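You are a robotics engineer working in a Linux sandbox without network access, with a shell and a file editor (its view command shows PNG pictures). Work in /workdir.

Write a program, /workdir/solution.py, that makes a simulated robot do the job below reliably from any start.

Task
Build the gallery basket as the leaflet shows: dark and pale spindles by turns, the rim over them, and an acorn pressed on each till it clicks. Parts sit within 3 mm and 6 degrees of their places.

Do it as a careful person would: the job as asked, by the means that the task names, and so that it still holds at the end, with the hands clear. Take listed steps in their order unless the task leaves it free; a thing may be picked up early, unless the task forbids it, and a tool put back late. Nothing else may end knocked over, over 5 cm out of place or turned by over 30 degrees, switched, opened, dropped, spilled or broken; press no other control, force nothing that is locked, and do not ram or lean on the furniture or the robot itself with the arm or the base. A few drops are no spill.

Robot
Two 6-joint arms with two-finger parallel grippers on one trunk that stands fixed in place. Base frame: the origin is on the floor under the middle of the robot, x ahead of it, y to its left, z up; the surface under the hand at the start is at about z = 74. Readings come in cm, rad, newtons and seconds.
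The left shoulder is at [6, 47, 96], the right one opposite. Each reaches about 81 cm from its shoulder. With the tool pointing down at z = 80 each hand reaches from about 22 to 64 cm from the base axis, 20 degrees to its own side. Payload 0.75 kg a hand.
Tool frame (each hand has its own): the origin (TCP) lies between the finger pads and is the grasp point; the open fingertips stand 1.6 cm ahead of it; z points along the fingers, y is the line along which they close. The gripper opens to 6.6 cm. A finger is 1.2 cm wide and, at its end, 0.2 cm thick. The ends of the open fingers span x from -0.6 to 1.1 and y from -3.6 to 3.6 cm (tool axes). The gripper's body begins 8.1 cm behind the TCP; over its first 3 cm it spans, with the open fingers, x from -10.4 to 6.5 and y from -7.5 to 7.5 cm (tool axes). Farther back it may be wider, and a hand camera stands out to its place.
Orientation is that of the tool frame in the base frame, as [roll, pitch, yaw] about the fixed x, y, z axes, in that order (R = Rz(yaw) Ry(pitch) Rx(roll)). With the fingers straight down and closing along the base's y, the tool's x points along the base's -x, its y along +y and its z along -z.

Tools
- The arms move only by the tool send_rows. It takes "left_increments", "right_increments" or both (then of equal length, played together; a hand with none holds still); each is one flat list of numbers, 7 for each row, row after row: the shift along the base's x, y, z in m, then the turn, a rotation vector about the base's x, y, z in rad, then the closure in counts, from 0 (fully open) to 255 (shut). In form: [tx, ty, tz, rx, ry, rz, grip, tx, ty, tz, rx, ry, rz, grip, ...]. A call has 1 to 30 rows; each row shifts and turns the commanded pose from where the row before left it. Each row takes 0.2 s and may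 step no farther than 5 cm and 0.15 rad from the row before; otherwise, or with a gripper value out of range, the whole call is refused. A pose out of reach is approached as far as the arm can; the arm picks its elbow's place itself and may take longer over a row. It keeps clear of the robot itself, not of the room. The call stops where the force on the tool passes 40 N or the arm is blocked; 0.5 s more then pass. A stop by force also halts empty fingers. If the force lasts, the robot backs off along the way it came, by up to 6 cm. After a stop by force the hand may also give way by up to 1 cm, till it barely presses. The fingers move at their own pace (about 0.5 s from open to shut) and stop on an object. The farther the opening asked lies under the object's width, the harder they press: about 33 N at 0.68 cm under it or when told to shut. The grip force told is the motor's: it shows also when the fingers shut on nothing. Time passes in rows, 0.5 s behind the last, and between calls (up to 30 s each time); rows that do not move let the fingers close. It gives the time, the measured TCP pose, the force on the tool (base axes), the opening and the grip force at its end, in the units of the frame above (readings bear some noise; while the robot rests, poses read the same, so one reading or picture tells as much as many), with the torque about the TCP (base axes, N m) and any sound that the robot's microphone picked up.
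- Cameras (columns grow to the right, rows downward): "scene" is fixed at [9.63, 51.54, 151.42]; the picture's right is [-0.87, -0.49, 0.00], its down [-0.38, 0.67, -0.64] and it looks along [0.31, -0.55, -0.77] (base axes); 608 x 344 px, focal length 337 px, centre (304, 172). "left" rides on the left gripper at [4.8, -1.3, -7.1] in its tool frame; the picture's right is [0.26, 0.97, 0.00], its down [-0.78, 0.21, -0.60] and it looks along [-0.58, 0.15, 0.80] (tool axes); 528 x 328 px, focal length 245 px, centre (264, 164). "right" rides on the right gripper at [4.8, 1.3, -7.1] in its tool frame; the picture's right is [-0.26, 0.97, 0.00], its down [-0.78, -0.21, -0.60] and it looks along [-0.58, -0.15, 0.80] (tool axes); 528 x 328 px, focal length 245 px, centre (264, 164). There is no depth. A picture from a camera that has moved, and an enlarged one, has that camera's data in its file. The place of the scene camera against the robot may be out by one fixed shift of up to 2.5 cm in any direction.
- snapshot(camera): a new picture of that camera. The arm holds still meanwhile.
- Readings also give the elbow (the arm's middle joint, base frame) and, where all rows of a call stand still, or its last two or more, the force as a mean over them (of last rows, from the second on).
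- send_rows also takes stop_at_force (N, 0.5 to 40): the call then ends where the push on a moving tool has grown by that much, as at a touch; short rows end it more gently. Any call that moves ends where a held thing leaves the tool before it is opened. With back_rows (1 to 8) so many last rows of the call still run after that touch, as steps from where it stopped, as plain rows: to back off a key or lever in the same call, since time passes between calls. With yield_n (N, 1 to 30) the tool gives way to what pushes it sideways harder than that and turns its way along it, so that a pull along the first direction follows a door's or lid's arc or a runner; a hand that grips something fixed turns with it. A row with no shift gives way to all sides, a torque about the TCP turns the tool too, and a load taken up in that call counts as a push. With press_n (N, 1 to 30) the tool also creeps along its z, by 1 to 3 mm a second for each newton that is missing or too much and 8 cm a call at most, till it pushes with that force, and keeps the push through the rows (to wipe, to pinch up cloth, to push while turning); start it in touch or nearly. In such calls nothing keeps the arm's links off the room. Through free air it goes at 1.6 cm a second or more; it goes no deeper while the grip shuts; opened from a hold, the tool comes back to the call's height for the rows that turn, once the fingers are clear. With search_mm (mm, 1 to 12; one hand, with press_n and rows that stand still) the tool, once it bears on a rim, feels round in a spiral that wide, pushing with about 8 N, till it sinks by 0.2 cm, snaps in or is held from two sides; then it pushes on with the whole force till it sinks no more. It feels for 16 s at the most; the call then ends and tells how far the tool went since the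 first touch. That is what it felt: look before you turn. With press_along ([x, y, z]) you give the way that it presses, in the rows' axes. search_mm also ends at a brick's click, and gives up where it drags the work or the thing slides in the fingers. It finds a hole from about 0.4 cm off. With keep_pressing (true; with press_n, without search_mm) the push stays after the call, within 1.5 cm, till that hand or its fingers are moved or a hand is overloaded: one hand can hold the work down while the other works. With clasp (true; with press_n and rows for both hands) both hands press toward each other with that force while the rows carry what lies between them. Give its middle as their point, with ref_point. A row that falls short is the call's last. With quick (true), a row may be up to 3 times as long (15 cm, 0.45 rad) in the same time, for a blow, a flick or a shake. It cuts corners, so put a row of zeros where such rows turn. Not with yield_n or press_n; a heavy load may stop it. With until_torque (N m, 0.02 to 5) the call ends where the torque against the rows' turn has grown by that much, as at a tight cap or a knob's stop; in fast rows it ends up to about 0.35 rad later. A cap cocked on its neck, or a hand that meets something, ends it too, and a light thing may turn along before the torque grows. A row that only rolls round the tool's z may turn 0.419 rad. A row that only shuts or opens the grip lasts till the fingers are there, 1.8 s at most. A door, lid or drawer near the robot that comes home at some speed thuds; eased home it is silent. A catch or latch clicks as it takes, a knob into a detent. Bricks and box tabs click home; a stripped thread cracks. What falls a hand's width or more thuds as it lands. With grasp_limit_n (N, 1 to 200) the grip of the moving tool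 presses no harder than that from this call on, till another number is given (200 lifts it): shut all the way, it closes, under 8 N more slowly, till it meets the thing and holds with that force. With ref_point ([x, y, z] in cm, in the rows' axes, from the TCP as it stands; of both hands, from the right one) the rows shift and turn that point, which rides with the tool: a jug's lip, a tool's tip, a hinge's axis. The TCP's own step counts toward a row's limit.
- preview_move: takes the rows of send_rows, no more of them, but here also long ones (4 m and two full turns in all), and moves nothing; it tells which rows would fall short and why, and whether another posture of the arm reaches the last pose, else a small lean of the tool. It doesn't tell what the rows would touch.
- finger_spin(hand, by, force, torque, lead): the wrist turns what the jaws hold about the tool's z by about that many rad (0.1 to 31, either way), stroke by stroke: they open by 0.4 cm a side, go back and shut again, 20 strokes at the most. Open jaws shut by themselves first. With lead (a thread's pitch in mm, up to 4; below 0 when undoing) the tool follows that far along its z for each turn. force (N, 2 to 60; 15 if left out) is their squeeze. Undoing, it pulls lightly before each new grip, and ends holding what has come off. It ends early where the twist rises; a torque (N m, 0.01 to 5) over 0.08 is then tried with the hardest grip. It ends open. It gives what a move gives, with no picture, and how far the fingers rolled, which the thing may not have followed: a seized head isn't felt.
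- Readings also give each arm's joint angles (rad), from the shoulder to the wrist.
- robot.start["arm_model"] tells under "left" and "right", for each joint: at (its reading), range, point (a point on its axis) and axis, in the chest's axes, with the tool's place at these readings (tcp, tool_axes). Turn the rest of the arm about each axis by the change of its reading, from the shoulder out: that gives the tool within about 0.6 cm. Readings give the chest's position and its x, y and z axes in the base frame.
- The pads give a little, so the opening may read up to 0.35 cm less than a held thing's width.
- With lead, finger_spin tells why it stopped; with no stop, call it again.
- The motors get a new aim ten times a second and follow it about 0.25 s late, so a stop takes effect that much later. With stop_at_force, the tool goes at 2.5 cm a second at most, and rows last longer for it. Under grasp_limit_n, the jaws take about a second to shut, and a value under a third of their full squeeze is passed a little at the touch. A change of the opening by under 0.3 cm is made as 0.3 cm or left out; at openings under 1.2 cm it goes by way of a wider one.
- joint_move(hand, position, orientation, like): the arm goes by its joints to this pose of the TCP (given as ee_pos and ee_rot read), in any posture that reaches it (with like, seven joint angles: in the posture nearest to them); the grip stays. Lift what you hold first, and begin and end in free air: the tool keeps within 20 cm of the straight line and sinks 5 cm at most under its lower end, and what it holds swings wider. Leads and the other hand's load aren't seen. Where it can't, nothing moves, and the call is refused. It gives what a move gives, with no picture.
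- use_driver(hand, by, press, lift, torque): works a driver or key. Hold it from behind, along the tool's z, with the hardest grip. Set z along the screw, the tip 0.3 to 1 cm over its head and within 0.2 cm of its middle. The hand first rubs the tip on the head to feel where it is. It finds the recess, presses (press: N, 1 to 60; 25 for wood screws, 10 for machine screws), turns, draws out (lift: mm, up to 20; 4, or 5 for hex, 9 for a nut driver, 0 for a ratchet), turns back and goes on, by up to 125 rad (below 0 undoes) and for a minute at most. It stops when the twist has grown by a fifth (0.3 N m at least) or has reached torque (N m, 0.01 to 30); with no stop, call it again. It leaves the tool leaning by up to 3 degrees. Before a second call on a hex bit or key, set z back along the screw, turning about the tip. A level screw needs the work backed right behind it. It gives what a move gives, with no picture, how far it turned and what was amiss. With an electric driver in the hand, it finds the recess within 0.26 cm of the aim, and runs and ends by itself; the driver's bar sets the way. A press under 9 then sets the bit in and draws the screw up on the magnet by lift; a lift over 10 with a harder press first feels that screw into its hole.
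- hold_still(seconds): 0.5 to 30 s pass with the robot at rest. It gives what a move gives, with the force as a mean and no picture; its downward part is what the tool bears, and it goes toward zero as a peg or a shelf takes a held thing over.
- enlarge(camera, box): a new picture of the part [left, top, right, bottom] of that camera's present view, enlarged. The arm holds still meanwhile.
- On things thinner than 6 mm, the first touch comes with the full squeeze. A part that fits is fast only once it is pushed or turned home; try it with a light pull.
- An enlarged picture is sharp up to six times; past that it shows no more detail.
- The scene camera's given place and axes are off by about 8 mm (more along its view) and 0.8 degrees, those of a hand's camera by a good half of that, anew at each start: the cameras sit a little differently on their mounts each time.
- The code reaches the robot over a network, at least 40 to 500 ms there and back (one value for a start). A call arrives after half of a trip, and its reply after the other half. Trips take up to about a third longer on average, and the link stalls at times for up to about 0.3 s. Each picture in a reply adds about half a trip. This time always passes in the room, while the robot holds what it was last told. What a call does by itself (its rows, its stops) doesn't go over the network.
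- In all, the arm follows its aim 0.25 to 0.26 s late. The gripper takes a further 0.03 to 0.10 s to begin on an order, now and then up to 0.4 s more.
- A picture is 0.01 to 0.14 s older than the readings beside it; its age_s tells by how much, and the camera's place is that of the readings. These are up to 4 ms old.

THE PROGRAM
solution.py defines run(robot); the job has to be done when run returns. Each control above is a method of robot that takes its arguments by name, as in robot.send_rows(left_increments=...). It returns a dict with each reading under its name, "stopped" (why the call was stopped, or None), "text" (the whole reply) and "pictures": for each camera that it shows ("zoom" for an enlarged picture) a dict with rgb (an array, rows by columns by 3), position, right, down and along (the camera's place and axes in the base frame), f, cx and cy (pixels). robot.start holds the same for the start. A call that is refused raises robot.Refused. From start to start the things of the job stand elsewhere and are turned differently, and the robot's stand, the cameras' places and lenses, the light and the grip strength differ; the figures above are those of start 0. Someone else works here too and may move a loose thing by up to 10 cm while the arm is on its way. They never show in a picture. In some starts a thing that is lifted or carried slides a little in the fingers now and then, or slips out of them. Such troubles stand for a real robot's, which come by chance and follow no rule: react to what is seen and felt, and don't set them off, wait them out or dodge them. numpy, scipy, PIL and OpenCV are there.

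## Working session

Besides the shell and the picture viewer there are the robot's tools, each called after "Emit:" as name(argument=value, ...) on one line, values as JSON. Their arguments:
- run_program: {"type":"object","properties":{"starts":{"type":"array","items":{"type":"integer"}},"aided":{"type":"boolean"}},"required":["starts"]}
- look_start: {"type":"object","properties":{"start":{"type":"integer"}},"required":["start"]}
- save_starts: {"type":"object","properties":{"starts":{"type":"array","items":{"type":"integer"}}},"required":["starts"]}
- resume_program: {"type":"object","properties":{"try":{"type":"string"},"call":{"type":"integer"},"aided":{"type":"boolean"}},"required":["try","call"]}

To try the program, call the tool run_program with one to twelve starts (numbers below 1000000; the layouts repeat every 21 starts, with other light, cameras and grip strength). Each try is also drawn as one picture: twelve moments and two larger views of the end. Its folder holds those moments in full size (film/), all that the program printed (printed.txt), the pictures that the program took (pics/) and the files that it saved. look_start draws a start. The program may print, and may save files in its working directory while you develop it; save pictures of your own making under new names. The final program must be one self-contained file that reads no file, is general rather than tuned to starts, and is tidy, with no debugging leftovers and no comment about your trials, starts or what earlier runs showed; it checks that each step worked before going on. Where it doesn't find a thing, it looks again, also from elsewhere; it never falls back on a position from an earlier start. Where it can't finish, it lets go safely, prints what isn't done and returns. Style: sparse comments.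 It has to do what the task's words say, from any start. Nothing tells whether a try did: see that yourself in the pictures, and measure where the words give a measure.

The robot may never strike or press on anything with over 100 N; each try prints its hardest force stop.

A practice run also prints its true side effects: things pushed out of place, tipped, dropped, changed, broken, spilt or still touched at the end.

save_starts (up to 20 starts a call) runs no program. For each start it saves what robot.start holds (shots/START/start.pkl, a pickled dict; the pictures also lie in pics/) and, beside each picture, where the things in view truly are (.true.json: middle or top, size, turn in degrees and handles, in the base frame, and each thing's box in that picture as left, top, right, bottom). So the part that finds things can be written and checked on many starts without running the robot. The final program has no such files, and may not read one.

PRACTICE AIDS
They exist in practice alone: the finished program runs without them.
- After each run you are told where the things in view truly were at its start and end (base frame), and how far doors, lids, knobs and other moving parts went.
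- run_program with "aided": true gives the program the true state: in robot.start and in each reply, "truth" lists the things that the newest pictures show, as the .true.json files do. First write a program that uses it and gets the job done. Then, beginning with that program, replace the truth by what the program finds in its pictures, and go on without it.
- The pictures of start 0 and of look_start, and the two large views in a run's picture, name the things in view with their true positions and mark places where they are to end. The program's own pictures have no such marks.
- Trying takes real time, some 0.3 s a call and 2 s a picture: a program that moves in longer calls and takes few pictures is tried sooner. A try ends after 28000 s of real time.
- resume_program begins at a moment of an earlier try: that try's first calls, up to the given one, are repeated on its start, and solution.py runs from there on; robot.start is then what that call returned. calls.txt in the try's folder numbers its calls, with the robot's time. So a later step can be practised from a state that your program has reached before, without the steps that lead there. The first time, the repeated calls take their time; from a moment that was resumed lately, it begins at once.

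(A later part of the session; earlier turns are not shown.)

```bash
cd /workdir; cat src/50_job.py
```

```text
ORDER = (("dark", 4), ("pale", 4), ("rim", 1), ("acorn", 8))
SURVEY = ((32, 42), (50, 40), (64, 24), (48, 18), (32, 18), (34, -4), (56, -2))
MOST_STEPS, MOST_SETBACKS = 90, 20


class Job(Bench):
    def __init__(self, robot):
        super().__init__(robot)
        self.calibration = Calibration(self.arms)
        self.dish = self.rim = self.site = None
        self.surveys = 0

    def all_of(self, *kinds):
        return [part for part in self.parts if part.kind in kinds]

    def seated(self, *kinds):
        return [part for part in self.all_of(*kinds) if part.seat is not None]

    def sight(self, view, places):
        """Uses the dish or the rim, where the picture shows them well, to calibrate the arm."""
        seen = False
        for kind in places:
            T, score = spot_round(view, kind)
            fit = fit_round(view, kind, T, 1.5, 0.05) if score > 0.3 else None
            if fit and fit.share > 0.65 and fit.count > 120:
                places[kind], seen = self.calibration.add(view, fit, places[kind]), True
        return seen

    def survey(self, places):
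        """Pictures of the whole table, each time from other sides."""
        views, turn = [], (0, 0.5, -0.5)[self.surveys % 3]
        self.surveys += 1
        for arm in self.free:
            if arm.grip:
                arm.fingers(OPEN)
            for x, y in SURVEY:
                T = self.lookout(arm, np.array([x, arm.sign * y, TABLE]), 42, turn, lowest=27)
                if T is not None:
                    self.travel(arm, T, rest=1)
                    views.append(arm.look())
                    self.sight(views[-1], places)
        return views

    def calibrate(self, places, dish):
        for arm in sorted(self.free, key=lambda arm: arm.parked):
            if arm.grip:
                arm.fingers(OPEN)
            for turn, tilt, roll, distance in ((0, -0.1, 1.5, 27), (0.7, 0.3, 0, 26), (0, 0.45, 0, 27), (-0.7, 0.3, 0, 26),
                                               (0, -0.1, -1.5, 26), (0, 0.5, -2.6, 25), (0, -0.3, 0, 24)):
                T = self.lookout(arm, dish[:3, 3] + UP * DISH_TOP, distance, turn, tilt, roll)
                if T is not None:
                    self.travel(arm, T, rest=1)
                    if not self.sight(arm.look(apply(dish, circle(DISH_R, 1, 16)), 2.5), places):
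                        self.sight(arm.look(), places)
                    dish = dish if places["dish"] is None else self.calibration.where(places["dish"])

    def begin(self):
        """Calibrates the arms and maps the table."""
        for arm in self.arms:
            arm.rise(max(0, TABLE + 32 - arm.tool()[2, 3]))
        places = {"dish": None, "rim": None}
        views = self.survey(places)
        if None in places.values():
            raise Trouble("the dish or the rim is not to be seen")
        self.calibrate(places, self.calibration.where(places["dish"]))
        for view in views:
            view.T, view.tool = view.arm.camera(view.q)[0], view.arm.tool(view.q)
            view.cast = np.median(view.arm.casts or [np.zeros(3)], 0)
        racks = [find_rack(views, kind) for kind in ("dark", "pale")]
        if any(rack is None for rack in racks):
            raise Trouble("a rack of spindles is not to be seen")
        self.parts = [Part(kind, self.calibration.where(place)) for kind, place in places.items()]
        self.dish, self.rim = self.parts
        for kind, rack in zip(("dark", "pale"), racks):
            self.parts += [Part(kind, pose(foot + UP * (RACK_TOP - TENON))) for foot in rack]
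        self.parts += [Part("acorn", on_table(*p[:2])) for p, _ in find_acorns(views)[:8]]
        self.room = Room(views, racks, self.parts)
        self.site = self.choose_site()
        log('begin', 'dish', self.dish.T[:3, 3], 'rim', self.rim.T[:3, 3], 'site', self.site, 'acorns', np.array([p.T[:2, 3] for p in self.all_of('acorn')]).round(1).tolist())

    def search(self, kind, missing):
        """Looks the table over for acorns or spindles that are not on the map."""
        views = self.survey({})
        if kind == "acorn":
            poses = [on_table(*p[:2]) for p, _ in find_acorns(views)]
        else:
            poses = find_fallen(views, kind) + [T for T in find_standing(views, kind) if gap(T[:3, 3], self.dish.middle) > DISH_R + 2]
        log('search', kind, np.array([np.r_[T[:3, 3], T[:3, 2]] for T in poses]))
        if not poses:
            raise Trouble("no more %s parts are to be seen" % kind)
        self.parts += [Part(kind, T) for T in poses[:missing]]

    def find_round(self, part):
        """Looks the table over for the dish or the rim."""
        view, (T, score) = max(((view, spot_round(view, part.kind)) for view in self.survey({})), key=lambda seen: seen[1][1])
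        if score < 0.2:
            raise Trouble("the %s is not to be seen" % part.kind)
        view = self.peer(T[:3, 3], 28, 18).look()
        T = fit_round(view, part.kind, spot_round(view, part.kind)[0], 1.5, 0.05).T
        T = T @ pose(R=rot(UP * np.pi / 4 * round(wrap(heading(part.T[:3, 0]) - heading(T[:3, 0])) / (np.pi / 4))))
        log('found', part.kind, between(part.T, T))
        self.move_basket(T) if part is self.dish else setattr(part, "T", T)
        part.lost = False

    def route(self, site):
        return np.linspace(self.dish.T[:3, 3], site, 12)

    def choose_site(self):
        """A place for the dish where both hands reach all its holes, with a free way to it."""
        posts, here = self.posts(self.dish, *self.all_of("acorn")), self.dish.T[:3, 3]
        sites = [here] + [np.array([x, y, TABLE]) for x in np.arange(11.5, 24) + self.room.front for y in range(-10, 11)]

        def cost(site):
            reach = max(gap(site, self.left.base) - 2, gap(site, self.right.base))
            way = clearances(self.route(site)[3:], posts, 15).min() - DISH_R if site is not here else 9
            return max(reach, 54) + 0.3 * max(self.room.front + 17 - site[0], 0) + 2 * (site is not here) \
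                + 0.03 * gap(site, here) + 10 * max(1.5 - way, 0)
        return min(sites, key=cost)

    def spots(self, arm, part):
        """Free places on the table where this arm works well, the best first."""
        grid = table_grid(2.0).reshape(-1, 3)
        grid = grid[(grid[:, 0] > self.room.front + 4) & (grid[:, 1] < self.room.left - 5) & (gap(grid, arm.base) < 56)]
        posts = np.vstack([self.posts(part), posts_at(self.route(self.site), DISH_R + 4, 11)])
        space = clearances(grid, posts, 9)
        score = 10 - 0.05 * abs(gap(grid, arm.base) - 40) - 0.01 * gap(grid, part.middle) + 0.15 * space \
            - 0.15 * np.maximum(self.room.front + 10 - grid[:, 0], 0) - 0.04 * np.maximum(abs(grid[:, 1]) - 30, 0)
        return [p for p, _ in peaks(score * (space > 2.3 + part.length / 2), grid, 6.0, 1.0)[:5]]

    def shift(self, part):
        """Stands an acorn on a free spot or, failing that, lays a part down so that it can be set upright."""
        def standing(arm):
            return [pose(p) for p in self.spots(arm, part)]

        def laid(arm):
            posts, righting = self.posts(part), [(grip, width) for grip, width in part.grips() if grip[2, 2] < -0.65]
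            poses = [lying(p + UP * part.radius, arm.outward(p) + turn, part.length / 2)
                     for p in self.spots(arm, part)[:3] for turn in (0, 0.6, -0.6, 1.2, -1.2)]
            return [T for T in poses if any(self.easiest(arm, T, grip, part.spins, posts, width + 2)[0] < 2.5
                                            for grip, width in righting)]

        part.snags += 1
        way = part.kind == "acorn" and self.plan(part, standing) or not part.upright and self.plan(part, laid)
        if not way:
            raise Trouble("the %s part cannot be taken where it lies" % part.kind)
        arm, grip, width, goal = way
        self.take(arm, part, grip, width)
        self.carry(arm, [goal], 2.5)
        self.feel(arm)
        self.set_down(arm, goal)

    def put_aside(self, arm):
        """Sets the held part down on a free spot, just as it is held."""
        part, held = arm.load, arm.tool() @ arm.hold
        place = (self.spots(arm, part) or [held[:3, 3]])[0] if not part.round else part.T[:3, 3]
        R = rot(UP * (arm.outward(place) - arm.outward(held[:3, 3]))) @ held[:3, :3]
        lowest = (part.profile[:, 1] * R[2, 2] - part.profile[:, 0] * np.hypot(*R[:2, 2])).min()
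        goal = pose((*place[:2], TABLE - lowest), part.T[:3, :3] if part.round else R)
        self.travel(arm, shifted(goal @ inv(arm.hold), UP * 2.5), rest=1)
        self.set_down(arm, goal)
        if part.profile is SPINDLE:
            self.parts.remove(part)

    def centre_dish(self):
        """Clears the way and draws the dish to its site with a fingertip in its hollow."""
        for acorn in self.all_of("acorn"):
            near = gap(self.route(self.site), acorn.middle).min() < DISH_R + 2.5 or gap(self.site, acorn.middle) < DISH_R + 5
            if near and acorn.snags < 2:
                self.examine(acorn)
                return self.shift(acorn)
        arm = self.peer(self.dish.middle, 26, 14)
        self.refit(self.dish, arm.look(apply(self.dish.T, self.dish.hull()), 2.5), 1.0)
        way, posts = unit((self.site - self.dish.T[:3, 3]) * (1, 1, 0)), self.posts(self.dish)
        ends = [on_table(*p[:2], height=DISH_FLOOR) for p in
                (self.dish.T[:3, 3] + way * (RECESS_R - 1.8), self.site + way * (RECESS_R - 1.0))]
        options = []
        for arm in self.free:
            for lean in (0, 0.2, 0.4, 0.6):
                grip = tip_pose(UP * 0.5 * lean, hand_axes(0, lean))
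                costs, poses = zip(*(self.easiest(arm, T, grip, spins(36), posts, 0) for T in ends))
                options.append((sum(costs), arm, poses))
        cost, arm, (first, last) = min(options, key=lambda option: option[0])
        if cost == np.inf:
            self.site = self.dish.T[:3, 3]
            raise Trouble("the dish cannot be drawn nearer")
        arm.fingers(0)
        self.travel(arm, shifted(first, UP * 3), rest=1)
        arm.settle(shifted(first, UP * 1.5), within=0.25, height=0.5)
        self.refit(self.dish, arm.look(), 0.8)
        floor = arm.lower(shifted(first, -UP * 0.6), TIP, 0.4) - 0.6
        log('tow', arm.side, 'floor', floor + DISH_FLOOR, first[:3, 2], last[:3, 2])
        here, count = arm.tool(), int(gap(first[:3, 3], last[:3, 3]) / 2.5) + 1
        for k in range(count):
            arm.line(nudge(here, between(here, shifted(last, UP * floor)) * (k + 1) / count), 0.6)
        arm.line(shifted(arm.tool(), UP * 4 - way * 0.5), 1.0)
        self.dish.T = on_table(*self.site[:2], heading(self.dish.T[:3, 0]))
        places = {"dish": None}
        self.calibrate(places, self.dish.T)
        if places["dish"] is None:
            self.lose(self.dish, "the %s is not to be seen")
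        self.dish.T = self.calibration.where(places["dish"])
        log('towed', self.dish.T[:3, 3], self.site)

    def place_of(self, kind, hole):
        """Where a part belongs on the dish."""
        height = DISH_TOP - TENON + {"rim": COLLAR, "acorn": COLLAR + RIM_TOP}.get(kind, 0)
        return self.dish.T @ pose(HOLES[hole] * (kind != "rim") + UP * height)

    def open_places(self, kind, arm):
        """Where a part of this kind may go next: spindles from the far side, acorns from the near side."""
        if kind == "rim":
            return [self.place_of(kind, 0)]
        holes = set(range(8)) - {part.seat for part in self.seated(kind)}
        if kind != "acorn":
            far = gap(apply(self.dish.T, HOLES), self.left.base).argmax()
            dark = min([part.seat for part in self.seated("dark")] or [far])
            holes = [hole for hole in holes if (hole - dark) % 2 == (kind == "pale")]
        return sorted((self.place_of(kind, hole) for hole in holes),
                      key=lambda T: gap(T[:3, 3], arm.base), reverse=kind != "acorn")

    def move_basket(self, T):
        change = T @ inv(self.dish.T)
        for part in [self.dish] + self.seated("dark", "pale", "rim", "acorn"):
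            part.T = change @ part.T

    def find_basket(self, view, shift, point):
        """Updates the dish and all that is built on it, if the picture tells well where the point on it is."""
        guess = on_table(*self.dish.T[:2, 3], heading(self.dish.T[:3, 0]))
        self.dish.holes = list(set(range(8)) - {part.seat for part in self.seated("dark", "pale")})
        lifted = inv(view.tool @ view.arm.hold) @ guess if view.arm.load is self.rim else None
        if self.rim.seat is None:
            shown = [(part, part.tenon) for part in [self.dish] + self.seated("dark", "pale")]
        else:
            capped = [acorn.seat for acorn in self.seated("acorn")]
            shown = [(part, 0) for part in self.seated("rim", "acorn")] + [
                (part, COLLAR + RIM_TOP) for part in self.seated("dark", "pale") if part.seat not in capped]

        def model(eye, step):
            edges = []
            for part, low in shown:
                frame = inv(self.dish.T) @ part.T
                for P, N, kind in part.edges(apply(inv(frame), eye), step, low=low):
                    P, N = apply(frame, P), N @ frame[:3, :3].T
                    seen = np.ones(len(P), bool) if lifted is None else past_rim(apply(lifted, eye), apply(lifted, P))
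                    edges.append((P[seen], N[seen], kind))
            return edges

        fit = Fit([view], model, guess, [shift, shift, 0.2, 0.01, 0.01, 0.05], shift)
        log('  basket', between(guess, fit.T), 'share %.2f n %d doubt %.3f' % (fit.share, fit.count, fit.doubt_at(point)))
        if fit.share < 0.45 or fit.count < 50 or fit.doubt_at(point) > 0.06:
            return False
        self.move_basket(fit.T)
        return True

    def aim(self, arm, hole):
        """Finds the held part's place from just above it, or else from farther back."""
        goal, here = self.place_of(arm.load.kind, hole), arm.tool()
        if not self.find_basket(arm.look(), 1.0, goal[:3, 3]):
            top = self.dish.middle + UP * (2 if self.rim.seat is None else 8)
            T = self.lookout(arm, top, 24, tilt=min(np.arccos(-here[2, 2]), 0.6) - 0.3, lowest=10)
            if T is not None:
                self.travel(arm, T, rest=1)
            if not self.find_basket(arm.look(), 1.5, goal[:3, 3]):
                self.lose(self.dish, "the %s is not where it was")
            self.travel(arm, shifted(here, (self.place_of(arm.load.kind, hole) - goal)[:3, 3]), rest=1)
        return self.place_of(arm.load.kind, hole)

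    def fetch(self, kind, missing):
        """Picks up the next part of this kind, or first makes it ready for that."""
        loose = [part for part in self.all_of(kind) if part.seat is None]
        if not loose:
            return self.search(kind, missing)
        part = min(loose, key=lambda part: (part.snags, part.upright, gap(part.middle, self.dish.middle)))
        if part.lost:
            return self.find_round(part)
        if kind == "acorn" or not part.upright:
            self.examine(part)
        way = self.plan(part, lambda arm: self.open_places(kind, arm))
        if kind == "acorn" and not part.upright and missing % 2: way = None  #dev
        if not way:
            return self.shift(part)
        part.snags += 1
        arm, grip, width, _ = way
        self.take(arm, part, grip, width)
        part.snags = 0
        if part.round:
            self.feel(arm)

    def press_home(self, arm, T):
        """Presses the held acorn down, harder and harder, till it clicks."""
        foot = arm.hold[:3, 3]
        arm.lower(shifted(T, UP * 0.1), foot, 0.3)
        before = arm.aim
        for force in (8, 12, 16, 20, 25, 30):
            if not arm.clicked:
                arm.play([before + arm.push(force)], rest=2)
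                log('  push', force, apply(arm.tool(), foot) - apply(T, foot), arm.force, arm.opening)
        arm.play([before])
        if not arm.clicked:
            raise Trouble("an acorn did not click")

    def sink(self, arm, T):
        """Lets the held spindle or rim down till it rests."""
        left = arm.lower(T, arm.hold[:3, 3])
        if left > 0.2:
            arm.wiggle(8, 0.2)
            left = arm.lower(T, arm.hold[:3, 3])
        log('  seated', left)
        if left > 0.35:
            raise Trouble("the %s part does not go all the way down" % arm.load.kind)

    def stays(self, arm, part):
        """Tells whether a part is seen in its place."""
        fit = part.rest_fit(arm.look(None if part.round else apply(part.T, part.hull()), 1.5), part.T, 0.6)
        log('  check', part.kind, between(part.T, fit.T), 'share %.2f n %d' % (fit.share, fit.count))
        return fit.share > 0.35 and fit.count > 20

    def fit_in(self, arm):
        """Puts the held part in its place and checks that it stays there."""
        part = arm.load
        part.snags += 1
        mouth = {"rim": PEG, "acorn": PEG - RIM_TOP}.get(part.kind, TENON)
        goal = self.carry(arm, self.open_places(part.kind, arm), mouth + 2.5)
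        hole = 0 if part.round else gap(apply(self.dish.T, HOLES), goal[:3, 3]).argmin()
        T, goal = self.enter(arm, lambda: self.aim(arm, hole), mouth)
        (self.press_home if part.kind == "acorn" else self.sink)(arm, T)
        part.seat = hole
        self.release(arm, goal)
        arm.fingers(min(arm.width + 3.5, OPEN))
        if not self.stays(arm, part) and not self.stays(self.peer(part.middle, 26, 14), part):
            part.seat = None
            self.lose(part, "the %s part did not stay in its place")

    def missing(self):
        return [(kind, count - len(self.seated(kind))) for kind, count in ORDER if len(self.seated(kind)) < count]

    def step(self):
        """Does the next piece of work."""
        if self.site is None:
            return self.begin()
        kind, missing = self.missing()[0]
        holder = next((arm for arm in self.arms if arm.load), None)
        if holder and (holder.load.kind != kind or holder.load.snags > 2):
            self.put_aside(holder)
        elif self.dish.lost:
            self.find_round(self.dish)
        elif gap(self.dish.T[:3, 3], self.site) > 3 and not self.seated("dark"):
            self.centre_dish()
        elif holder:
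            self.fit_in(holder)
        else:
            self.fetch(kind, missing)

    def back_off(self):
        """Lifts a hand that is down among the parts."""
        for arm in self.arms:
            if arm.tip()[2] < TABLE + 14:
                arm.rise(3.5, 0.7)

    def finish(self):
        for arm in self.arms:
            if arm.load:
                self.put_aside(arm)
        for arm in self.arms:
            self.park(arm)


def attempt(robot, action):
    try:
        action()
        return True
    except (Trouble, robot.Refused) as trouble:
        print("Setback:", trouble)
        log('SETBACK', trouble)
        return False


def run(robot):
    robot = Recorder(robot)  #dev
    job, setbacks = Job(robot), 0
    job = prepare(robot, job)  #dev
    for _ in range(MOST_STEPS):
        if not job.missing() or setbacks > MOST_SETBACKS:
            break
        if not attempt(robot, job.step):
            setbacks += 1
            attempt(robot, job.back_off)
        if checkpoint(job): break  #dev
    attempt(robot, job.finish)
    for kind, count in job.missing():
        print("Not done: %d %s part(s) not in place" % (count, kind))
```

```bash
cd /workdir; cat src/40_hands.py
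```

```text
class Bench:
    """What is known about the table, and how to look at, take and put down parts on it."""

    def __init__(self, robot):
        self.arms = self.left, self.right = Arm(robot, "left"), Arm(robot, "right")
        self.room, self.parts = None, []

    @property
    def free(self):
        return [arm for arm in self.arms if not arm.load]

    def lose(self, part, message):
        """Strikes a part off the map, so that it will be looked for."""
        part.lost, part.seat = True, part.seat if part.round else None
        if not part.round:
            self.parts.remove(part)
        for arm in self.arms:
            if arm.load is part:
                arm.load = None
        raise Trouble(message % part.kind)

    def posts(self, *without):
        return np.vstack([self.room.posts] + [part.posts() for part in self.parts if part not in without])

    def leeway(self, T, posts, opening, load=None):
        """Room to spare round a hand at this pose; the farther from the fingertips, the more is kept back."""
        points = hand_points(opening)
        kept = np.clip(0.15 + 0.12 * (TIP[2] - points[:, 2]), 0, 1.1)
        if load is not None:
            points, kept = np.vstack([points, load]), np.r_[kept, np.full(len(load), 0.9)]
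        points = apply(T, points)
        platform = np.maximum(points[:, 0] - PLATFORM_FRONT, points[:, 2] - PLATFORM_TOP)
        return (np.min([clearances(points, posts), platform, points[:, 2] - TABLE + 0.45 * (kept < 0.3)], 0) - kept).min()

    def travel(self, arm, T, **options):
        """Goes to a pose by the joints, as high over things as is needed."""
        for other in self.arms:
            if other is not arm and not other.parked:
                self.park(other)
        self.cross(arm, T, **options)

    def cross(self, arm, T, **options):
        start, goal, up = arm.q, arm.posture(T), np.zeros(6)
        if self.room:
            posts, load = self.posts(arm.load), arm.burden()
            ends = [self.leeway(arm.tool(q), posts, arm.opening, load) for q in (start, goal)]
            shares = np.linspace(0, 1, 17)[1:-1]
            wanted = np.minimum(1.8, np.minimum(ends[0] + 12 * shares, ends[1] + 12 * (1 - shares)) - 0.3)
            while up[1] > -0.5 and not all(
                    self.leeway(arm.tool(start + up + (goal - start) * u), posts, arm.opening, load) > least
                    for u, least in zip(shares, wanted)):
                up[1] -= 0.04
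        if up[1]:
            arm.swing(start + up)
            arm.swing(goal + up)
        arm.swing(goal, **options)

    def park(self, arm):
        self.cross(arm, pose(arm.base * (1, 1, 0) + (27, 0, TABLE + 35), hand_axes(0, 0)))
        arm.parked = True

    def lookout(self, arm, target, distance, turn=0.0, tilt=-0.3, roll=0.0, lowest=16):
        """A pose near the one asked for from which the arm sees the target."""
        posts = self.posts(arm.load) if self.room else None
        for k in range(25):
            R = hand_axes(arm.outward(target) + turn * 0.97 ** k, tilt + 0.05 * k) @ rot(UP * roll)
            for more in range(0, 20, 2):
                T = arm.viewpoint(target, R, distance + more, 0.2)
                if T[2, 3] > TABLE + lowest and (posts is None or self.leeway(T, posts, OPEN, arm.burden()) > 2):
                    if arm.comfort(T) > 0.1:
                        return T
                    break
        return None

    def peer(self, target, distance, lowest=6):
        """Brings the nearer hand's camera to look at a point, with nothing in between if it can."""
        posts, found = self.posts(), []
        for arm in self.free:
            for turn in (0, 0.6, -0.6, 1.2, -1.2):
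                T = self.lookout(arm, target, distance, turn, lowest=lowest) if gap(target, arm.base) < 78 else None
                if T is not None:
                    ray = unit((T @ arm.true_mount())[:3, 3] - target)
                    hidden = clearances(target + ray * np.arange(4, 16)[:, None], posts).min() < 1.2
                    found.append((2 * hidden + 0.01 * gap(target, arm.base) + 0.1 * abs(turn) - ray[2], arm, T))
                    if not hidden:
                        break
        if not found:
            raise Trouble("a part lies out of reach")
        _, arm, T = min(found, key=lambda option: option[0])
        if arm.grip:
            arm.fingers(OPEN)
        self.travel(arm, T, rest=1)
        return arm

    def refit(self, part, view, shift):
        """Updates a resting part from a close picture."""
        fit = part.rest_fit(view, part.T, shift)
        log('  refit', part.kind, between(part.T, fit.T), 'share %.2f n %d' % (fit.share, fit.count))
        if fit.share < 0.5 or fit.count < 25:
            self.lose(part, "the %s part is not where it was")
        part.T = fit.T

    def examine(self, part):
        """Looks at an acorn or a fallen spindle from close by and finds how it lies."""
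        arm = self.peer(part.middle, 19)
        view = arm.look(apply(part.T, part.hull()), 3.0)
        patch = part.middle + np.dstack([*np.mgrid[-2.5:2.6:0.1, -2.5:2.6:0.1], np.zeros((51, 51))])
        blobs = peaks(ndimage.gaussian_filter(view.colour(part.kind, patch), 6), patch, 2.0, 0.35)
        if not blobs:
            self.lose(part, "the %s part is not where it was")
        if part.kind == "acorn":
            middle = min(blobs, key=lambda blob: gap(blob[0], part.middle))[0]
            guesses = [pose(middle - UP * 0.94)] + [lying(middle, yaw, 1.0) for yaw in np.arange(0, 6.28, np.pi / 6)]
        else:
            middle, yaw = apply(part.T, UP * part.length / 2), heading(part.T[:3, 2])
            guesses = [lying(middle + toward(yaw) * slide, yaw + turn, part.length / 2)
                       for turn in (0, np.pi) for slide in np.arange(-1.5, 1.6, 0.5)]
        fits = [part.rest_fit(view, T, 0.4) for T in guesses]
        log('  examine', np.array([fit.share for fit in fits]))
        part.T = max(fits, key=lambda fit: fit.share).T
        self.refit(part, view, 0.4)

    def easiest(self, arm, T, grip, spins, posts, opening, lift=3.0):
        """The cost and the tool pose of the easiest turn about its axis to grip a part that is at T."""
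        options = []
        for spin in spins:
            tool = T @ spin @ grip
            if tool[2, 2] < -0.55 and abs(tool[2, 1]) < 0.4:
                q, comfort = arm.posture(tool), min(arm.comfort(tool), arm.comfort(shifted(tool, UP * lift)))
                if comfort > 0:
                    options.append((1 + tool[2, 2] + 6 * tool[2, 1] ** 2 + 0.04 * abs(q[5]) + 0.1 * abs(q[3])
                                    + 1.5 * max(0.25 - comfort, 0) + 0.3 * max(0.9 - q[2], 0), tool))
        best = (np.inf, None)
        for cost, tool in sorted(options, key=lambda option: option[0]):
            if cost > best[0]:
                break
            leeway = self.leeway(tool, posts, opening)
            if leeway > 0 and cost + max(0.5 - leeway, 0) < best[0]:
                best = (cost + max(0.5 - leeway, 0), tool)
        return best

    def plan(self, part, goals):
        """The easiest way to take a part to one of the poses that goals(arm) gives: arm, grip, width and goal."""
        posts, takes, best = self.posts(part), [], (np.inf, None)
        for arm in self.free:
            if gap(part.T[:3, 3], arm.base) < 80:
                for grip, width in part.grips():
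                    cost, tool = self.easiest(arm, part.T, grip, part.spins, posts, width + 1.4)
                    takes += [(cost, arm, tool, width)] * (tool is not None)
        known = {}
        for cost, arm, tool, width in sorted(takes, key=lambda take: take[0]):
            if cost > best[0]:
                break
            grip = inv(part.T) @ tool
            for goal in known.get(arm) or known.setdefault(arm, goals(arm)):
                more = self.easiest(arm, goal, grip, part.spins, posts, width + 1.4)[0]
                if cost + more < best[0]:
                    best = (cost + more, (arm, grip, width, goal))
                if more < np.inf:
                    break
        log('plan', part.kind, part.T[:3, 3], part.T[:3, 2], 'cost %.2f' % best[0], best[1] and (best[1][0].side, (part.T @ best[1][1])[:3, 2], best[1][3][:3, 3]))
        return best[1]

    def take(self, arm, part, grip, width):
        """Picks a part up, looking at it twice on the way."""
        def at(distance):
            T = part.T @ grip
            tips = apply(T, hand_points(width + 1.4))[:, 2].min() - TABLE
            return shifted(T, unit(UP - T[:3, 2]) * distance + UP * max(0.08 - tips, 0))

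        def check(shift):
            self.refit(part, arm.look(apply(part.T, part.hull()), 1.5), shift)
            if arm.comfort(at(0)) < -0.1:
                raise Trouble("a part lies out of reach")

        over = 2.0 if part.round or part.kind == "acorn" else 2.5
        arm.fingers(min(width + 3.0, OPEN))
        self.travel(arm, at(over + 2.5), rest=1)
        check(0.8)
        for _ in range(3):
            arm.line(at(over + 0.2), 1.0)
            arm.settle(at(over), within=0.25, height=0.4, lean=0.04)
            check(0.3)
            arm.fingers(width + 1.4)
            arm.line(at(0.8), 0.7)
            arm.settle(at(0.5), within=0.2, height=0.3, tries=2)
            arm.settle(at(0.03), within=0.15, height=0.13, tries=5)
            log('  at grip', between(at(0), arm.tool()))
            arm.grip = 255
            arm.play([], rest=4)
            log('  gripped', arm.opening, between(at(0), arm.tool()))
            if -0.4 < arm.opening - width < 0.15:
                break
            arm.fingers(width + 1.4)
        else:
            raise Trouble("the fingers did not close on the part as expected")
        arm.load, arm.hold, arm.width = part, inv(arm.tool()) @ part.T, arm.opening
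        arm.hold[1, 3] -= apply(arm.hold @ grip, TIP)[1]
        arm.rise(3.5, 0.6)

    def check_grip(self, arm):
        if arm.opening < 0.6 * arm.width - 0.1:
            self.lose(arm.load, "the %s part slipped out of the fingers")

    def feel(self, arm):
        """Finds how the part sits in the fingers now."""
        part = arm.load
        self.check_grip(arm)
        T, axes = arm.tool() @ arm.hold, arm.tool()[:3, :3]
        pivot = apply(inv(arm.hold), TIP - UP * 0.5)
        view = arm.look(None if part.round else apply(T, part.hull()), 2.0)
        fits = []
        for turn in (0, 0.1, -0.1, 0.22, -0.22, 0.36, -0.36, 0.55, -0.55):
            guess = nudge(T @ pose(pivot), np.r_[0, 0, 0, axes[:, 1] * turn]) @ pose(-pivot)
            fits.append(part.fit([view], guess, [0.2, 0.1, 0.2, 0.04, 0.1, 0.03], 0.6, pivot, axes))
            if fits[-1].share > 0.75:
                break
        fit = max(fits, key=lambda fit: fit.share)
        log('  in hand', between(arm.hold, inv(arm.tool()) @ fit.T), 'shares', np.array([fit.share for fit in fits]), fit.count)
        if fit.share < (0.35 if part.round else 0.5):
            raise Trouble("the part in the fingers is not to be seen")
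        arm.hold = inv(arm.tool()) @ fit.T

    def holding_at(self, arm, goal):
        """The tool pose nearest to the present one that has the held part at the goal, whatever its turn."""
        T = arm.tool() @ arm.hold
        R = turn_onto(T[:3, 2], goal[:3, 2]) @ T[:3, :3]
        if arm.load.round:
            R = rot(UP * wrap(heading(goal[:3, 0]) - heading(R[:, 0]), np.pi / 4)) @ R
        return pose(goal[:3, 3], R) @ inv(arm.hold)

    def carry(self, arm, goals, height):
        """Brings the held part to this height over the first goal that suits the grip; returns that goal."""
        self.check_grip(arm)
        part, posts = arm.load, self.posts(arm.load)
        for goal in goals:
            tool = self.easiest(arm, goal, inv(arm.hold), part.spins, posts, arm.width + 0.8)[1]
            if tool is not None:
                self.travel(arm, shifted(tool, UP * height), rest=1)
                self.check_grip(arm)
                return goal
        raise Trouble("the part cannot be put in its place as it is held")

    def release(self, arm, T):
        part, arm.load = arm.load, None
        part.T = T
        arm.fingers(arm.width + 1.3)
        arm.rise(3.5, 0.7)

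    def set_down(self, arm, goal):
        T = self.holding_at(arm, goal)
        arm.line(shifted(T, UP * 0.6), 0.7)
        arm.settle(shifted(T, UP * 0.5), within=0.3, tries=2)
        arm.lower(shifted(T, UP * 0.03), arm.hold[:3, 3], 0.3)
        self.release(arm, arm.tool() @ arm.hold)

    def enter(self, arm, aim, mouth):
        """Starts the held part into its place, which aim() finds; mouth is the height at which it first can touch."""
        arm.clicked = False
        for attempt in range(6):
            goal = aim()
            self.feel(arm)
            T, foot = self.holding_at(arm, goal), arm.hold[:3, 3]
            if arm.comfort(T) < -0.12:
                raise Trouble("the part cannot be put in its place as it is held")
            inside = shifted(T, UP * (mouth - 0.6))
            arm.line(shifted(T, UP * (mouth + 0.9)), 0.7)
            arm.settle(shifted(T, UP * (mouth + 0.4)), foot, within=0.09)
            log('  hover', apply(arm.tool(), foot) - goal[:3, 3] - UP * mouth)
            left = arm.lower(inside, foot, 0.4)
            if left > 0.2:
                arm.wiggle(3, 0.2)
                log('   lower', apply(arm.tool(), foot) - apply(inside, foot), 'wiggled')
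                left = arm.lower(inside, foot, 0.3)
            if left < 0.2 or arm.clicked:
                log('  entered', attempt)
                return T, goal
            log('  missed')
            arm.rise(2.4, 0.7)
        raise Trouble("the part would not go into its place")
```

```bash
cd /workdir; cat src/30_arm.py src/35_room.py
```

```text
OPEN = 6.6
PLATFORM_FRONT, PLATFORM_TOP = 17.0, 83.0

# Doubt about an arm's errors: joint zeros, sag of four joints, base shift, camera shift and camera turn.
ERROR_SPREAD = np.r_[0.03, 0.02, 0.02, 0.03, 0.03, 0.05, 0.005, 0.005, 0.006, 0.006, 0.1, 0.1, 0.3,
                     0.4, 0.4, 0.9, 0.007, 0.007, 0.007]
JOINT_PLAY = np.array([0.004, 0.014, 0.01, 0.003, 0.005, 0.003])
JOINT_STIFFNESS = np.array([4300, 26000, 22000, 1000, 3700, 1000])  # N cm per rad


def hand_points(opening):
    """Points on the hand's hull in the tool frame."""
    points = []
    for z in np.arange(1.6, -6.7, -0.8):
        x0, x1, y0, y1 = (np.interp(-z, -FINGER[:, 0], FINGER[:, k]) for k in (1, 2, 3, 4))
        points += [(x, side * (opening / 2 + y), z) for x in np.linspace(x0, x1, 3) for y in (y0, y1) for side in (1, -1)]
    points += [(x, y, z) for x in (-2.5, 0, 2.5) for y in np.linspace(-7.6, 7.6, 11) for z in (-8, -11)]
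    points += [(x, y, z) for x, z in ((4.2, -8), (5.6, -7.1), (6.6, -8.5)) for y in (-3, -1, 1, 3)]
    points += [(x, y, z) for x, z in ((-4.5, -11), (-6.5, -10.8), (-8.7, -9.5), (-10.8, -11.8)) for y in (-4, -2, 0, 2, 4)]
    return np.vstack([points] + [circle(4.0, z, 10) for z in (-14, -18, -22)])


OPEN_HAND = hand_points(OPEN)


class Arm:
    """One arm. Poses given to it are true poses; it corrects them for its estimated errors."""

    def __init__(self, robot, side):
        self.robot, self.side, self.reply = robot, side, robot.start
        self.sign = 1 if side == "left" else -1
        self.chain = Chain(robot.start, side)
        self.base = self.chain.shoulder
        self.mount = inv(read_pose(robot.start, side)) @ camera_pose(robot.start["pictures"][side])
        self.lens = robot.start["pictures"][side]
        self.errors = np.zeros(len(ERROR_SPREAD))
        self.q = self.chain.ik(read_pose(robot.start, side), np.zeros(6))
        self.aim, self.slack, self.grip, self.casts = self.q.copy(), JOINT_PLAY / 2, 0, []
        self.load, self.hold, self.width, self.parked, self.clicked = None, None, 0.0, False, False

    def sag(self, q):
        T, axes, points = self.chain.fk(q, True)
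        lever = (axes * np.cross(T[:3, 3] - 10 * T[:3, 2] - points, -UP)).sum(1)
        return lever[1:5] / (50, 30, 10, 10)

    def bent(self, q):
        return self.errors[:6] + np.r_[0, self.errors[6:10] * self.sag(q), 0]

    def tool(self, q=None):
        q = self.q if q is None else q
        return shifted(self.chain.fk(q + self.bent(q)), self.errors[10:13])

    def tip(self):
        return apply(self.tool(), TIP)

    def burden(self):
        return apply(self.hold, self.load.hull()) if self.load else None

    def true_mount(self):
        return self.mount @ pose(self.errors[13:16], rot(self.errors[16:19]))

    def camera(self, q):
        """The camera's pose and how it changes with the errors."""
        tool = self.tool(q)
        T = tool @ self.true_mount()
        J = self.chain.jacobian(q + self.bent(q), T[:3, 3] - self.errors[10:13])
        return T, np.hstack([J, J[:, 1:5] * self.sag(q), np.eye(6)[:, :3], np.kron(np.eye(2), (tool @ self.mount)[:3, :3])])

    def solve(self, T, near=None):
        q = self.chain.ik(shifted(T, -self.errors[10:13]), self.q if near is None else near)
        return q - self.bent(q)

    def posture(self, T):
        return self.solve(T, np.zeros(6))

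    def comfort(self, T):
        """Positive where a pose is within easy reach and off the robot's platform."""
        q = self.posture(T)
        hull = apply(self.chain.fk(q), OPEN_HAND)
        off = np.maximum(hull[:, 0] - PLATFORM_FRONT, hull[:, 2] - PLATFORM_TOP).min()
        return min(self.chain.comfort(q), 0.12 * (off - 1.3))

    def outward(self, p):
        return heading(np.asarray(p)[:2] - self.base[:2])

    @property
    def opening(self):
        return self.reply[self.side + "_grip_width"]

    @property
    def force(self):
        return np.array(self.reply.get(self.side + "_mean force", self.reply[self.side + "_wrist_force"]))

    def play(self, aims, rest=0, **options):
        """Sends the command through these postures."""
        rows, before = [], self.chain.fk(self.aim)
        for aim in aims:
            after = self.chain.fk(aim)
            d = between(before, after)
            n = int(max(np.linalg.norm(d[:3]) / 4.9, np.linalg.norm(d[3:]) / 0.149)) + 1
            rows += [[*(d[:3] / (100 * n)), *(d[3:] / n), self.grip]] * n
            before = after
        rows += [[0] * 6 + [self.grip]] * rest
        goal = aims[-1] if len(aims) else self.aim
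        for first in range(0, len(rows), 30):
            increments = [float(v) for row in rows[first:first + 30] for v in row]
            self.reply = self.robot.send_rows(**{self.side + "_increments": increments}, **options)
            self.clicked |= any(sound in str(self.reply.get("heard")) for sound in ("snap", "click"))
            short = any("out of reach" in key for key in self.reply)
            if self.reply["stopped"] or short:
                break
        q = self.chain.ik(read_pose(self.reply, self.side), self.q if self.reply["stopped"] else goal)
        if self.reply["stopped"] or short:
            goal = q + (self.aim - self.q) * short
        self.slack = np.clip(self.slack - (goal - self.aim) + (q - self.q), 0, self.play_band(q))
        self.q, self.aim, self.parked = q, goal.copy(), False
        if self.reply["stopped"] or short:
            raise Trouble("the %s arm did not get through: %s" % (self.side, self.reply["stopped"] or "out of reach"))

    def play_band(self, q):
        """How far each joint's command can reverse before friction lets the joint follow."""
        return JOINT_PLAY + np.eye(6)[1] * 0.022 * self.sag(q)[0]

    def follow(self, postures, **options):
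        """Moves through postures, carrying the present lag along and taking up the joints' play."""
        start, slack, last, aims = self.q, self.slack, self.q, []
        for q in postures:
            moved = abs(q - last) > JOINT_PLAY / 4
            slack, last = np.where(moved, (q < last) * self.play_band(q), slack), np.where(moved, q, last)
            aims.append(self.aim + self.slack + q - start - slack)
            aims[-1][2] = max(aims[-1][2], 0.05)
        self.play(aims, **options)
        self.slack = np.where(np.ptp([start] + postures, axis=0) > 0.15, slack, self.slack)

    def line(self, T, pace=3.0, **options):
        here = self.tool()
        d = between(here, T)
        n = int(max(np.linalg.norm(d[:3]) / pace, np.linalg.norm(d[3:]) / 0.12)) + 1
        postures = [self.q]
        for k in range(n):
            postures.append(self.solve(nudge(here, d * (k + 1) / n), postures[-1]))
        self.follow(postures[1:], **options)

    def rise(self, height, pace=3.0):
        self.line(shifted(self.tool(), UP * height), pace)

    def swing(self, q, **options):
        """Moves by the joints, easing in and out."""
        path = [self.chain.fk(self.q + (q - self.q) * u) for u in np.linspace(0, 1, 9)]
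        steps = abs(np.array([between(a, b) for a, b in zip(path, path[1:])]))
        n = int(1.25 * 8 * max(np.linalg.norm(steps[:, :3], axis=1).max() / 4.5,
                               np.linalg.norm(steps[:, 3:], axis=1).max() / 0.14)) + 1
        speed = np.minimum(np.minimum(np.arange(n) + 0.7, n - np.arange(n) - 0.3), 2.0)
        self.follow([self.q + (q - self.q) * u for u in np.cumsum(speed) / speed.sum()], **options)

    def creep(self, twist, point, **options):
        """A small step of a point that rides with the tool, if need be without reversing the shoulder."""
        J = self.chain.jacobian(self.q + self.bent(self.q), apply(self.tool(), point) - self.errors[10:13])
        step = np.linalg.solve(J, twist)
        if abs(step[1]) < 0.014 and abs(self.slack[1] - (step[1] < 0) * self.play_band(self.q)[1]) > 0.01:
            step = np.linalg.lstsq(J * (1, 0, 1, 1, 1, 1), twist, rcond=None)[0]
        self.follow([self.q + step], **options)

    def settle(self, T, point=TIP, within=0.1, height=0.2, lean=0.025, tries=6):
        """Creeps onto a pose until a point that rides with the tool is in place."""
        for attempt in range(tries + 1):
            shift, turn = apply(T, point) - apply(self.tool(), point), between(self.tool(), T)[3:]
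            level, upright = abs(shift[2]) < height, np.linalg.norm(turn) < lean
            good = np.hypot(*shift[:2]) < within and level and upright
            log('    settle', -shift, turn)
            if good or attempt == tries:
                return good
            if np.linalg.norm(shift) > 4:
                raise Trouble("the %s hand did not get to its place" % self.side)
            self.creep(np.r_[shift * (0.8, 0.8, 0.9 * (not level)), turn * (0.3 if upright else 0.9)], point)

    def lower(self, T, point, give=0.5):
        """Goes straight down in short steps to a pose's height or until blocked; returns the height left."""
        goal, lag, lead = apply(T, point)[2], 0.0, self.aim - self.q
        left = apply(self.tool(), point)[2] - goal
        while left > 0.08 and lag < give:
            aim = max(left - 0.45, -0.1)
            self.creep(np.r_[0, 0, aim - left, 0, 0, 0], point, rest=1)
            left = apply(self.tool(), point)[2] - goal
            lag = max(lag + left - aim, 0)
            log('   lower', apply(self.tool(), point) - apply(T, point), 'lag %.2f' % lag, 'F', self.force)
        if lag > 0.25:
            self.play([self.q + lead])
        return left

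    def push(self, force):
        """The change of the joints' command that presses the fingertips straight down."""
        return self.chain.jacobian(self.q, self.tip())[2] * -force / JOINT_STIFFNESS

    def wiggle(self, force, radius):
        """Circles a little under a light push, by the two joints that have the least play."""
        before = self.aim
        swing = JOINT_PLAY[[0, 4]] / 2 + radius / np.array([gap(self.tip(), self.base), self.chain.hand + 5])
        turns = np.arange(12) * np.pi / 3
        self.play([before + self.push(force) + (swing[0] * np.cos(a), 0, 0, 0, -swing[1] * np.sin(a), 0) for a in turns] + [before])

    def fingers(self, width, **options):
        self.grip = int(round(255 * np.clip(1 - width / OPEN, 0, 1)))
        self.play([], rest=1, **options)

    def look(self, around=None, margin=0.6):
        """A picture from the hand, enlarged to frame the given points."""
        box = None
        if around is not None:
            C = apply(inv(self.tool() @ self.true_mount()), around)
            size = np.array(self.lens["rgb"].shape[1::-1], float)
            uv = (self.lens["cx"], self.lens["cy"]) + self.lens["f"] * C[:, :2] / np.maximum(C[:, 2:], 1)
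            scale = self.lens["f"] / max(C[:, 2].mean(), 1)
            low, high = np.clip(uv.min(0) - margin * scale, 0, size), np.clip(uv.max(0) + margin * scale, 0, size)
            half = size / 2 * max(((high - low) / size).max(), scale / 45, 0.2)
            middle = np.clip((low + high) / 2, half, size - half)
            if half[0] < 0.45 * size[0]:
                box = [int(round(v)) for v in (*(middle - half), *(middle + half))]
        if box:
            picture = self.robot.enlarge(camera=self.side, box=box)["pictures"]["zoom"]
        else:
            picture = self.robot.snapshot(camera=self.side)["pictures"][self.side]
        view = View(picture, self.tool() @ self.true_mount(), self.tool(), self.opening)
        if not box:
            tone = tones(view.rgb[::4, ::4]).reshape(-1, 3)
            table = tone[likeness("table", tone) > 0.9]
            if len(table) > 1000:
                self.casts.append(np.median(table, 0) - TABLE_TONE)
        view.arm, view.q, view.cast = self, self.q, np.median(self.casts or [np.zeros(3)], 0)
        return view

    def viewpoint(self, target, R, distance, high=0.25):
        """The tool pose with these axes that shows the target above the fingertips."""
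        mount = self.true_mount()
        return pose(target - R @ (mount[:3, 3] + distance * unit(mount[:3, 2] - high * mount[:3, 1])), R)


class Calibration:
    """Estimates both arms' errors from sightings of the dish and the rim on the table."""

    def __init__(self, arms):
        self.arms, self.sightings, self.places, self.cost = arms, [], [], 0.0

    def add(self, view, fit, place=None):
        """Takes in a sighting of a known place, else of a new one; returns that place."""
        turn = np.kron(np.eye(2), view.T[:3, :3].T)
        doubt = turn @ fit.doubt @ turn.T + np.diag([0.03] * 3 + [0.002] * 3) ** 2
        seen = (view.arm, view.q, inv(view.T) @ fit.T, np.linalg.cholesky(np.linalg.inv(doubt)).T)
        errors, places = [arm.errors for arm in self.arms], self.places
        for where in ([] if place is None else [place]) + [len(places)]:
            self.places = places + [np.r_[fit.T[:2, 3], heading(fit.T[:3, 0])]] * (where == len(places))
            cost = self.solve(self.sightings + [seen + (where,)])
            if cost < self.cost + 45:
                self.sightings.append(seen + (where,))
                self.cost = cost
                return where
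            for arm, old in zip(self.arms, errors):
                arm.errors = old
        self.places = places
        return place

    def solve(self, sightings):
        n = len(ERROR_SPREAD)
        for _ in range(4):
            size = 2 * n + 3 * len(self.places)
            rows = [np.eye(size)[:2 * n] / np.tile(ERROR_SPREAD, 2)[:, None]]
            misses = [-arm.errors / ERROR_SPREAD for arm in self.arms]
            for arm, q, relative, weight, place in sightings:
                camera, J = arm.camera(q)
                seen, (x, y, yaw) = camera @ relative, self.places[place]
                yaw = heading(seen[:3, 0]) + wrap(yaw - heading(seen[:3, 0]), np.pi / 4)
                J[:3] += np.cross(J[3:].T, seen[:3, 3] - camera[:3, 3]).T
                row, first = np.zeros((6, size)), n * self.arms.index(arm)
                row[:, first:first + n] = J
                row[[0, 1, 5], 2 * n + 3 * place + np.arange(3)] = -1
                weight = weight @ np.kron(np.eye(2), camera[:3, :3].T)
                rows.append(weight @ row)
                misses.append(weight @ between(seen, on_table(x, y, yaw)))
            A, b = np.vstack(rows), np.concatenate(misses)
            step = np.linalg.solve(A.T @ A + 1e-9 * np.eye(size), A.T @ b)
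            for k, arm in enumerate(self.arms):
                arm.errors = arm.errors + step[k * n:(k + 1) * n]
            self.places = [place + d for place, d in zip(self.places, step[2 * n:].reshape(-1, 3))]
        return ((A @ step - b) ** 2).sum()

    def where(self, place):
        return on_table(*self.places[place])


def posts_at(P, radius, height):
    """Obstacles are upright cylinders: x, y, radius and top."""
    P = np.atleast_2d(P)
    return np.c_[P[:, :2], np.full(len(P), radius), np.broadcast_to(TABLE + height, len(P))]


def clearances(points, posts, most=5.0):
    """Each point's distance from the nearest post."""
    flat = points.reshape(-1, 3)
    low, high, span = flat.min(0) - most, flat.max(0) + most, posts[:, 2:3]
    posts = posts[((posts[:, :2] + span > low[:2]) & (posts[:, :2] - span < high[:2])).all(1) & (posts[:, 3] > low[2])]
    beside = np.hypot(points[..., :1] - posts[:, 0], points[..., 1:2] - posts[:, 1]) - posts[:, 2]
    over = points[..., 2:] - posts[:, 3]
    return np.where(np.minimum(beside, over) > 0, np.hypot(beside, over), np.maximum(beside, over)).min(-1, initial=most)


def pinch(point, R, depth):
    """The tool pose that has the point between its pads, this far behind the fingertips."""
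    return tip_pose(point + R[:, 2] * depth, R)


def spins(n):
    return [pose(R=rot(UP * k * 2 * np.pi / n)) for k in range(n)]


class Part:
    """A part of the basket; its frame has the origin at its foot and z along its axis."""

    def __init__(self, kind, T):
        self.kind, self.T, self.seat, self.snags, self.lost = kind, T, None, 0, False
        self.profile = {"acorn": ACORN, "dish": DISH, "rim": RIM}.get(kind, SPINDLE)
        self.length, self.radius = self.profile[:, 1].max(), self.profile[:, 0].max()
        self.round, self.tenon = kind in ("dish", "rim"), (TENON + 0.1) * (self.profile is SPINDLE)
        self.spins, self.holes = spins(8 if self.round else 36), list(range(8))

    @property
    def upright(self):
        return self.T[2, 2] > 0.9

    @property
    def middle(self):
        return apply(self.T, UP * self.length * 0.42)

    def hull(self):
        if self.round:
            return circle(self.radius, 0.0, 32)
        return np.linspace(0, self.length, int(self.length) + 2)[:, None] * UP

    def posts(self):
        if self.round:
            ring = apply(self.T, circle(self.radius - 1.25, self.length, 32))
            ring = posts_at(ring, 1.3, ring[:, 2] - TABLE)
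            return np.vstack([ring, posts_at(self.T[:3, 3], 7.0, DISH_FLOOR)]) if self.kind == "dish" else ring
        P = apply(self.T, self.hull())
        if self.kind != "acorn" and self.upright:
            return np.vstack([posts_at(P[5], 0.85, P[0, 2] + COLLAR - TABLE), posts_at(P[-1], 0.4, P[-1, 2] - TABLE)])
        return posts_at(P, 0.95, P[:, 2] - TABLE + 0.9 * (not self.upright))

    def grips(self):
        """Tool poses in the part's frame, each with the width between the fingers."""
        if self.round:
            wall = toward(np.pi / 8) * HOLE_CIRCLE + UP * 0.6
            return [(pinch(wall, hand_axes(np.pi / 8 + side, 0), 0.35), RIM_OUT - RIM_IN) for side in (np.pi / 2, -np.pi / 2)]
        height, width = (0.8, 1.88) if self.kind == "acorn" else (8.5, 0.78)
        if self.upright:
            depth = 0.35 if self.kind == "acorn" else 0.8
            return [(pinch(UP * height, hand_axes(0, lean), depth), width) for lean in np.arange(-0.2, 0.71, 0.1)]
        grips = [(pinch(UP * height, hand_axes(0, side * (np.pi / 2 - lean)), 0.3 if abs(lean) > 0.5 else 0.5), width)
                 for side in (1, -1) for lean in (0.9, 0.8, 0.7, 0.5, 0.25, 0, -0.25, -0.5, -0.7, -0.85)]
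        if self.kind == "acorn":
            grips += [(pinch(UP * 1.21, np.array([side * Y, side * UP, X]).T, 0.4), self.length) for side in (1, -1)]
        return grips

    def edges(self, eye, step, low=-1.0, high=99.0):
        if self.round:
            return round_model(self.kind, self.holes if self.seat is None else ())(eye, step)
        P, N = outline(self.profile, eye, step)
        keep = (P[:, 2] > low) & (P[:, 2] < high)
        return [(P[keep], N[keep], self.kind)]

    def fit(self, views, T, spread, reach, pivot=None, axes=np.eye(3), **span):
        """Fits the part from the guess T, turning it about a point of its own."""
        pivot = UP * self.length * 0.42 if pivot is None else pivot
        fit = Fit(views, lambda eye, step: [(P - pivot, N, kind) for P, N, kind in self.edges(eye + pivot, step, **span)],
                  T @ pose(pivot), spread, reach, axes)
        fit.T = fit.T @ pose(-pivot)
        return fit

    def rest_fit(self, view, T, shift):
        """Fits the part where it stands or lies at rest."""
        if self.round:
            level = pose(T[:3, 3], rot(UP * heading(T[:3, 0])))
            return self.fit([view], level, [shift, shift, 0.2, 0.01, 0.01, 0.05], shift)
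        if T[2, 2] > 0.9:
            return self.fit([view], T, [shift, shift, 0.1, 0.02, 0.02, 1e-3], shift, low=self.tenon - 0.05)
        across = unit(np.cross(UP, T[:3, 2]))
        return self.fit([view], T, [shift, shift, 0.15, 1e-3, 0.03, 0.25], shift,
                        axes=np.array([T[:3, 2], across, np.cross(T[:3, 2], across)]).T)


class Room:
    """The table's edges and what stands on it besides the parts of the basket."""

    def __init__(self, views, racks, parts):
        grid = table_grid(1.0)
        x, y = grid[..., 0], grid[..., 1]
        free = np.max([view.sees(grid, margin=0.3) * view.colour("table", grid) for view in views], 0) > 0.8
        self.front, self.left = x[free.mean(1) > 0.4].min(), y[:, free.mean(0) > 0.4].max()
        table = (x > self.front) & (y < self.left)
        height, known = np.zeros(x.shape), clearances(grid, np.vstack([part.posts() for part in parts])) < 1.5
        for rack in racks:
            along = unit(rack[-1] - rack[0])
            offset = abs((grid - rack.mean(0)) @ np.array([along, np.cross(UP, along)]).T) - (9.6, 2.2)
            height[offset.max(-1) < 0] = RACK_TOP
            known |= offset.max(-1) < 1.7
        other = ndimage.binary_opening(table & ~free & ~known, np.ones((2, 2)))
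        # Leaflets are tent cards that lean back from their lower edge.
        paper = ndimage.binary_opening(other & (consensus(views, "paper", grid) > 0.4), np.ones((2, 5)))
        foot = np.where(ndimage.binary_propagation(paper, mask=ndimage.binary_opening(other, np.ones((4, 4)))), x, 99).min(0)
        tent = (x >= foot) * np.minimum(1.75 * (x - ndimage.minimum_filter1d(foot, 7) + 1), 27)
        height = np.maximum(height, np.where(tent > 0, tent, other * (1 + 3 * ndimage.distance_transform_edt(other))))
        self.posts = posts_at(grid[height > 0], 0.7, height[height > 0])
```

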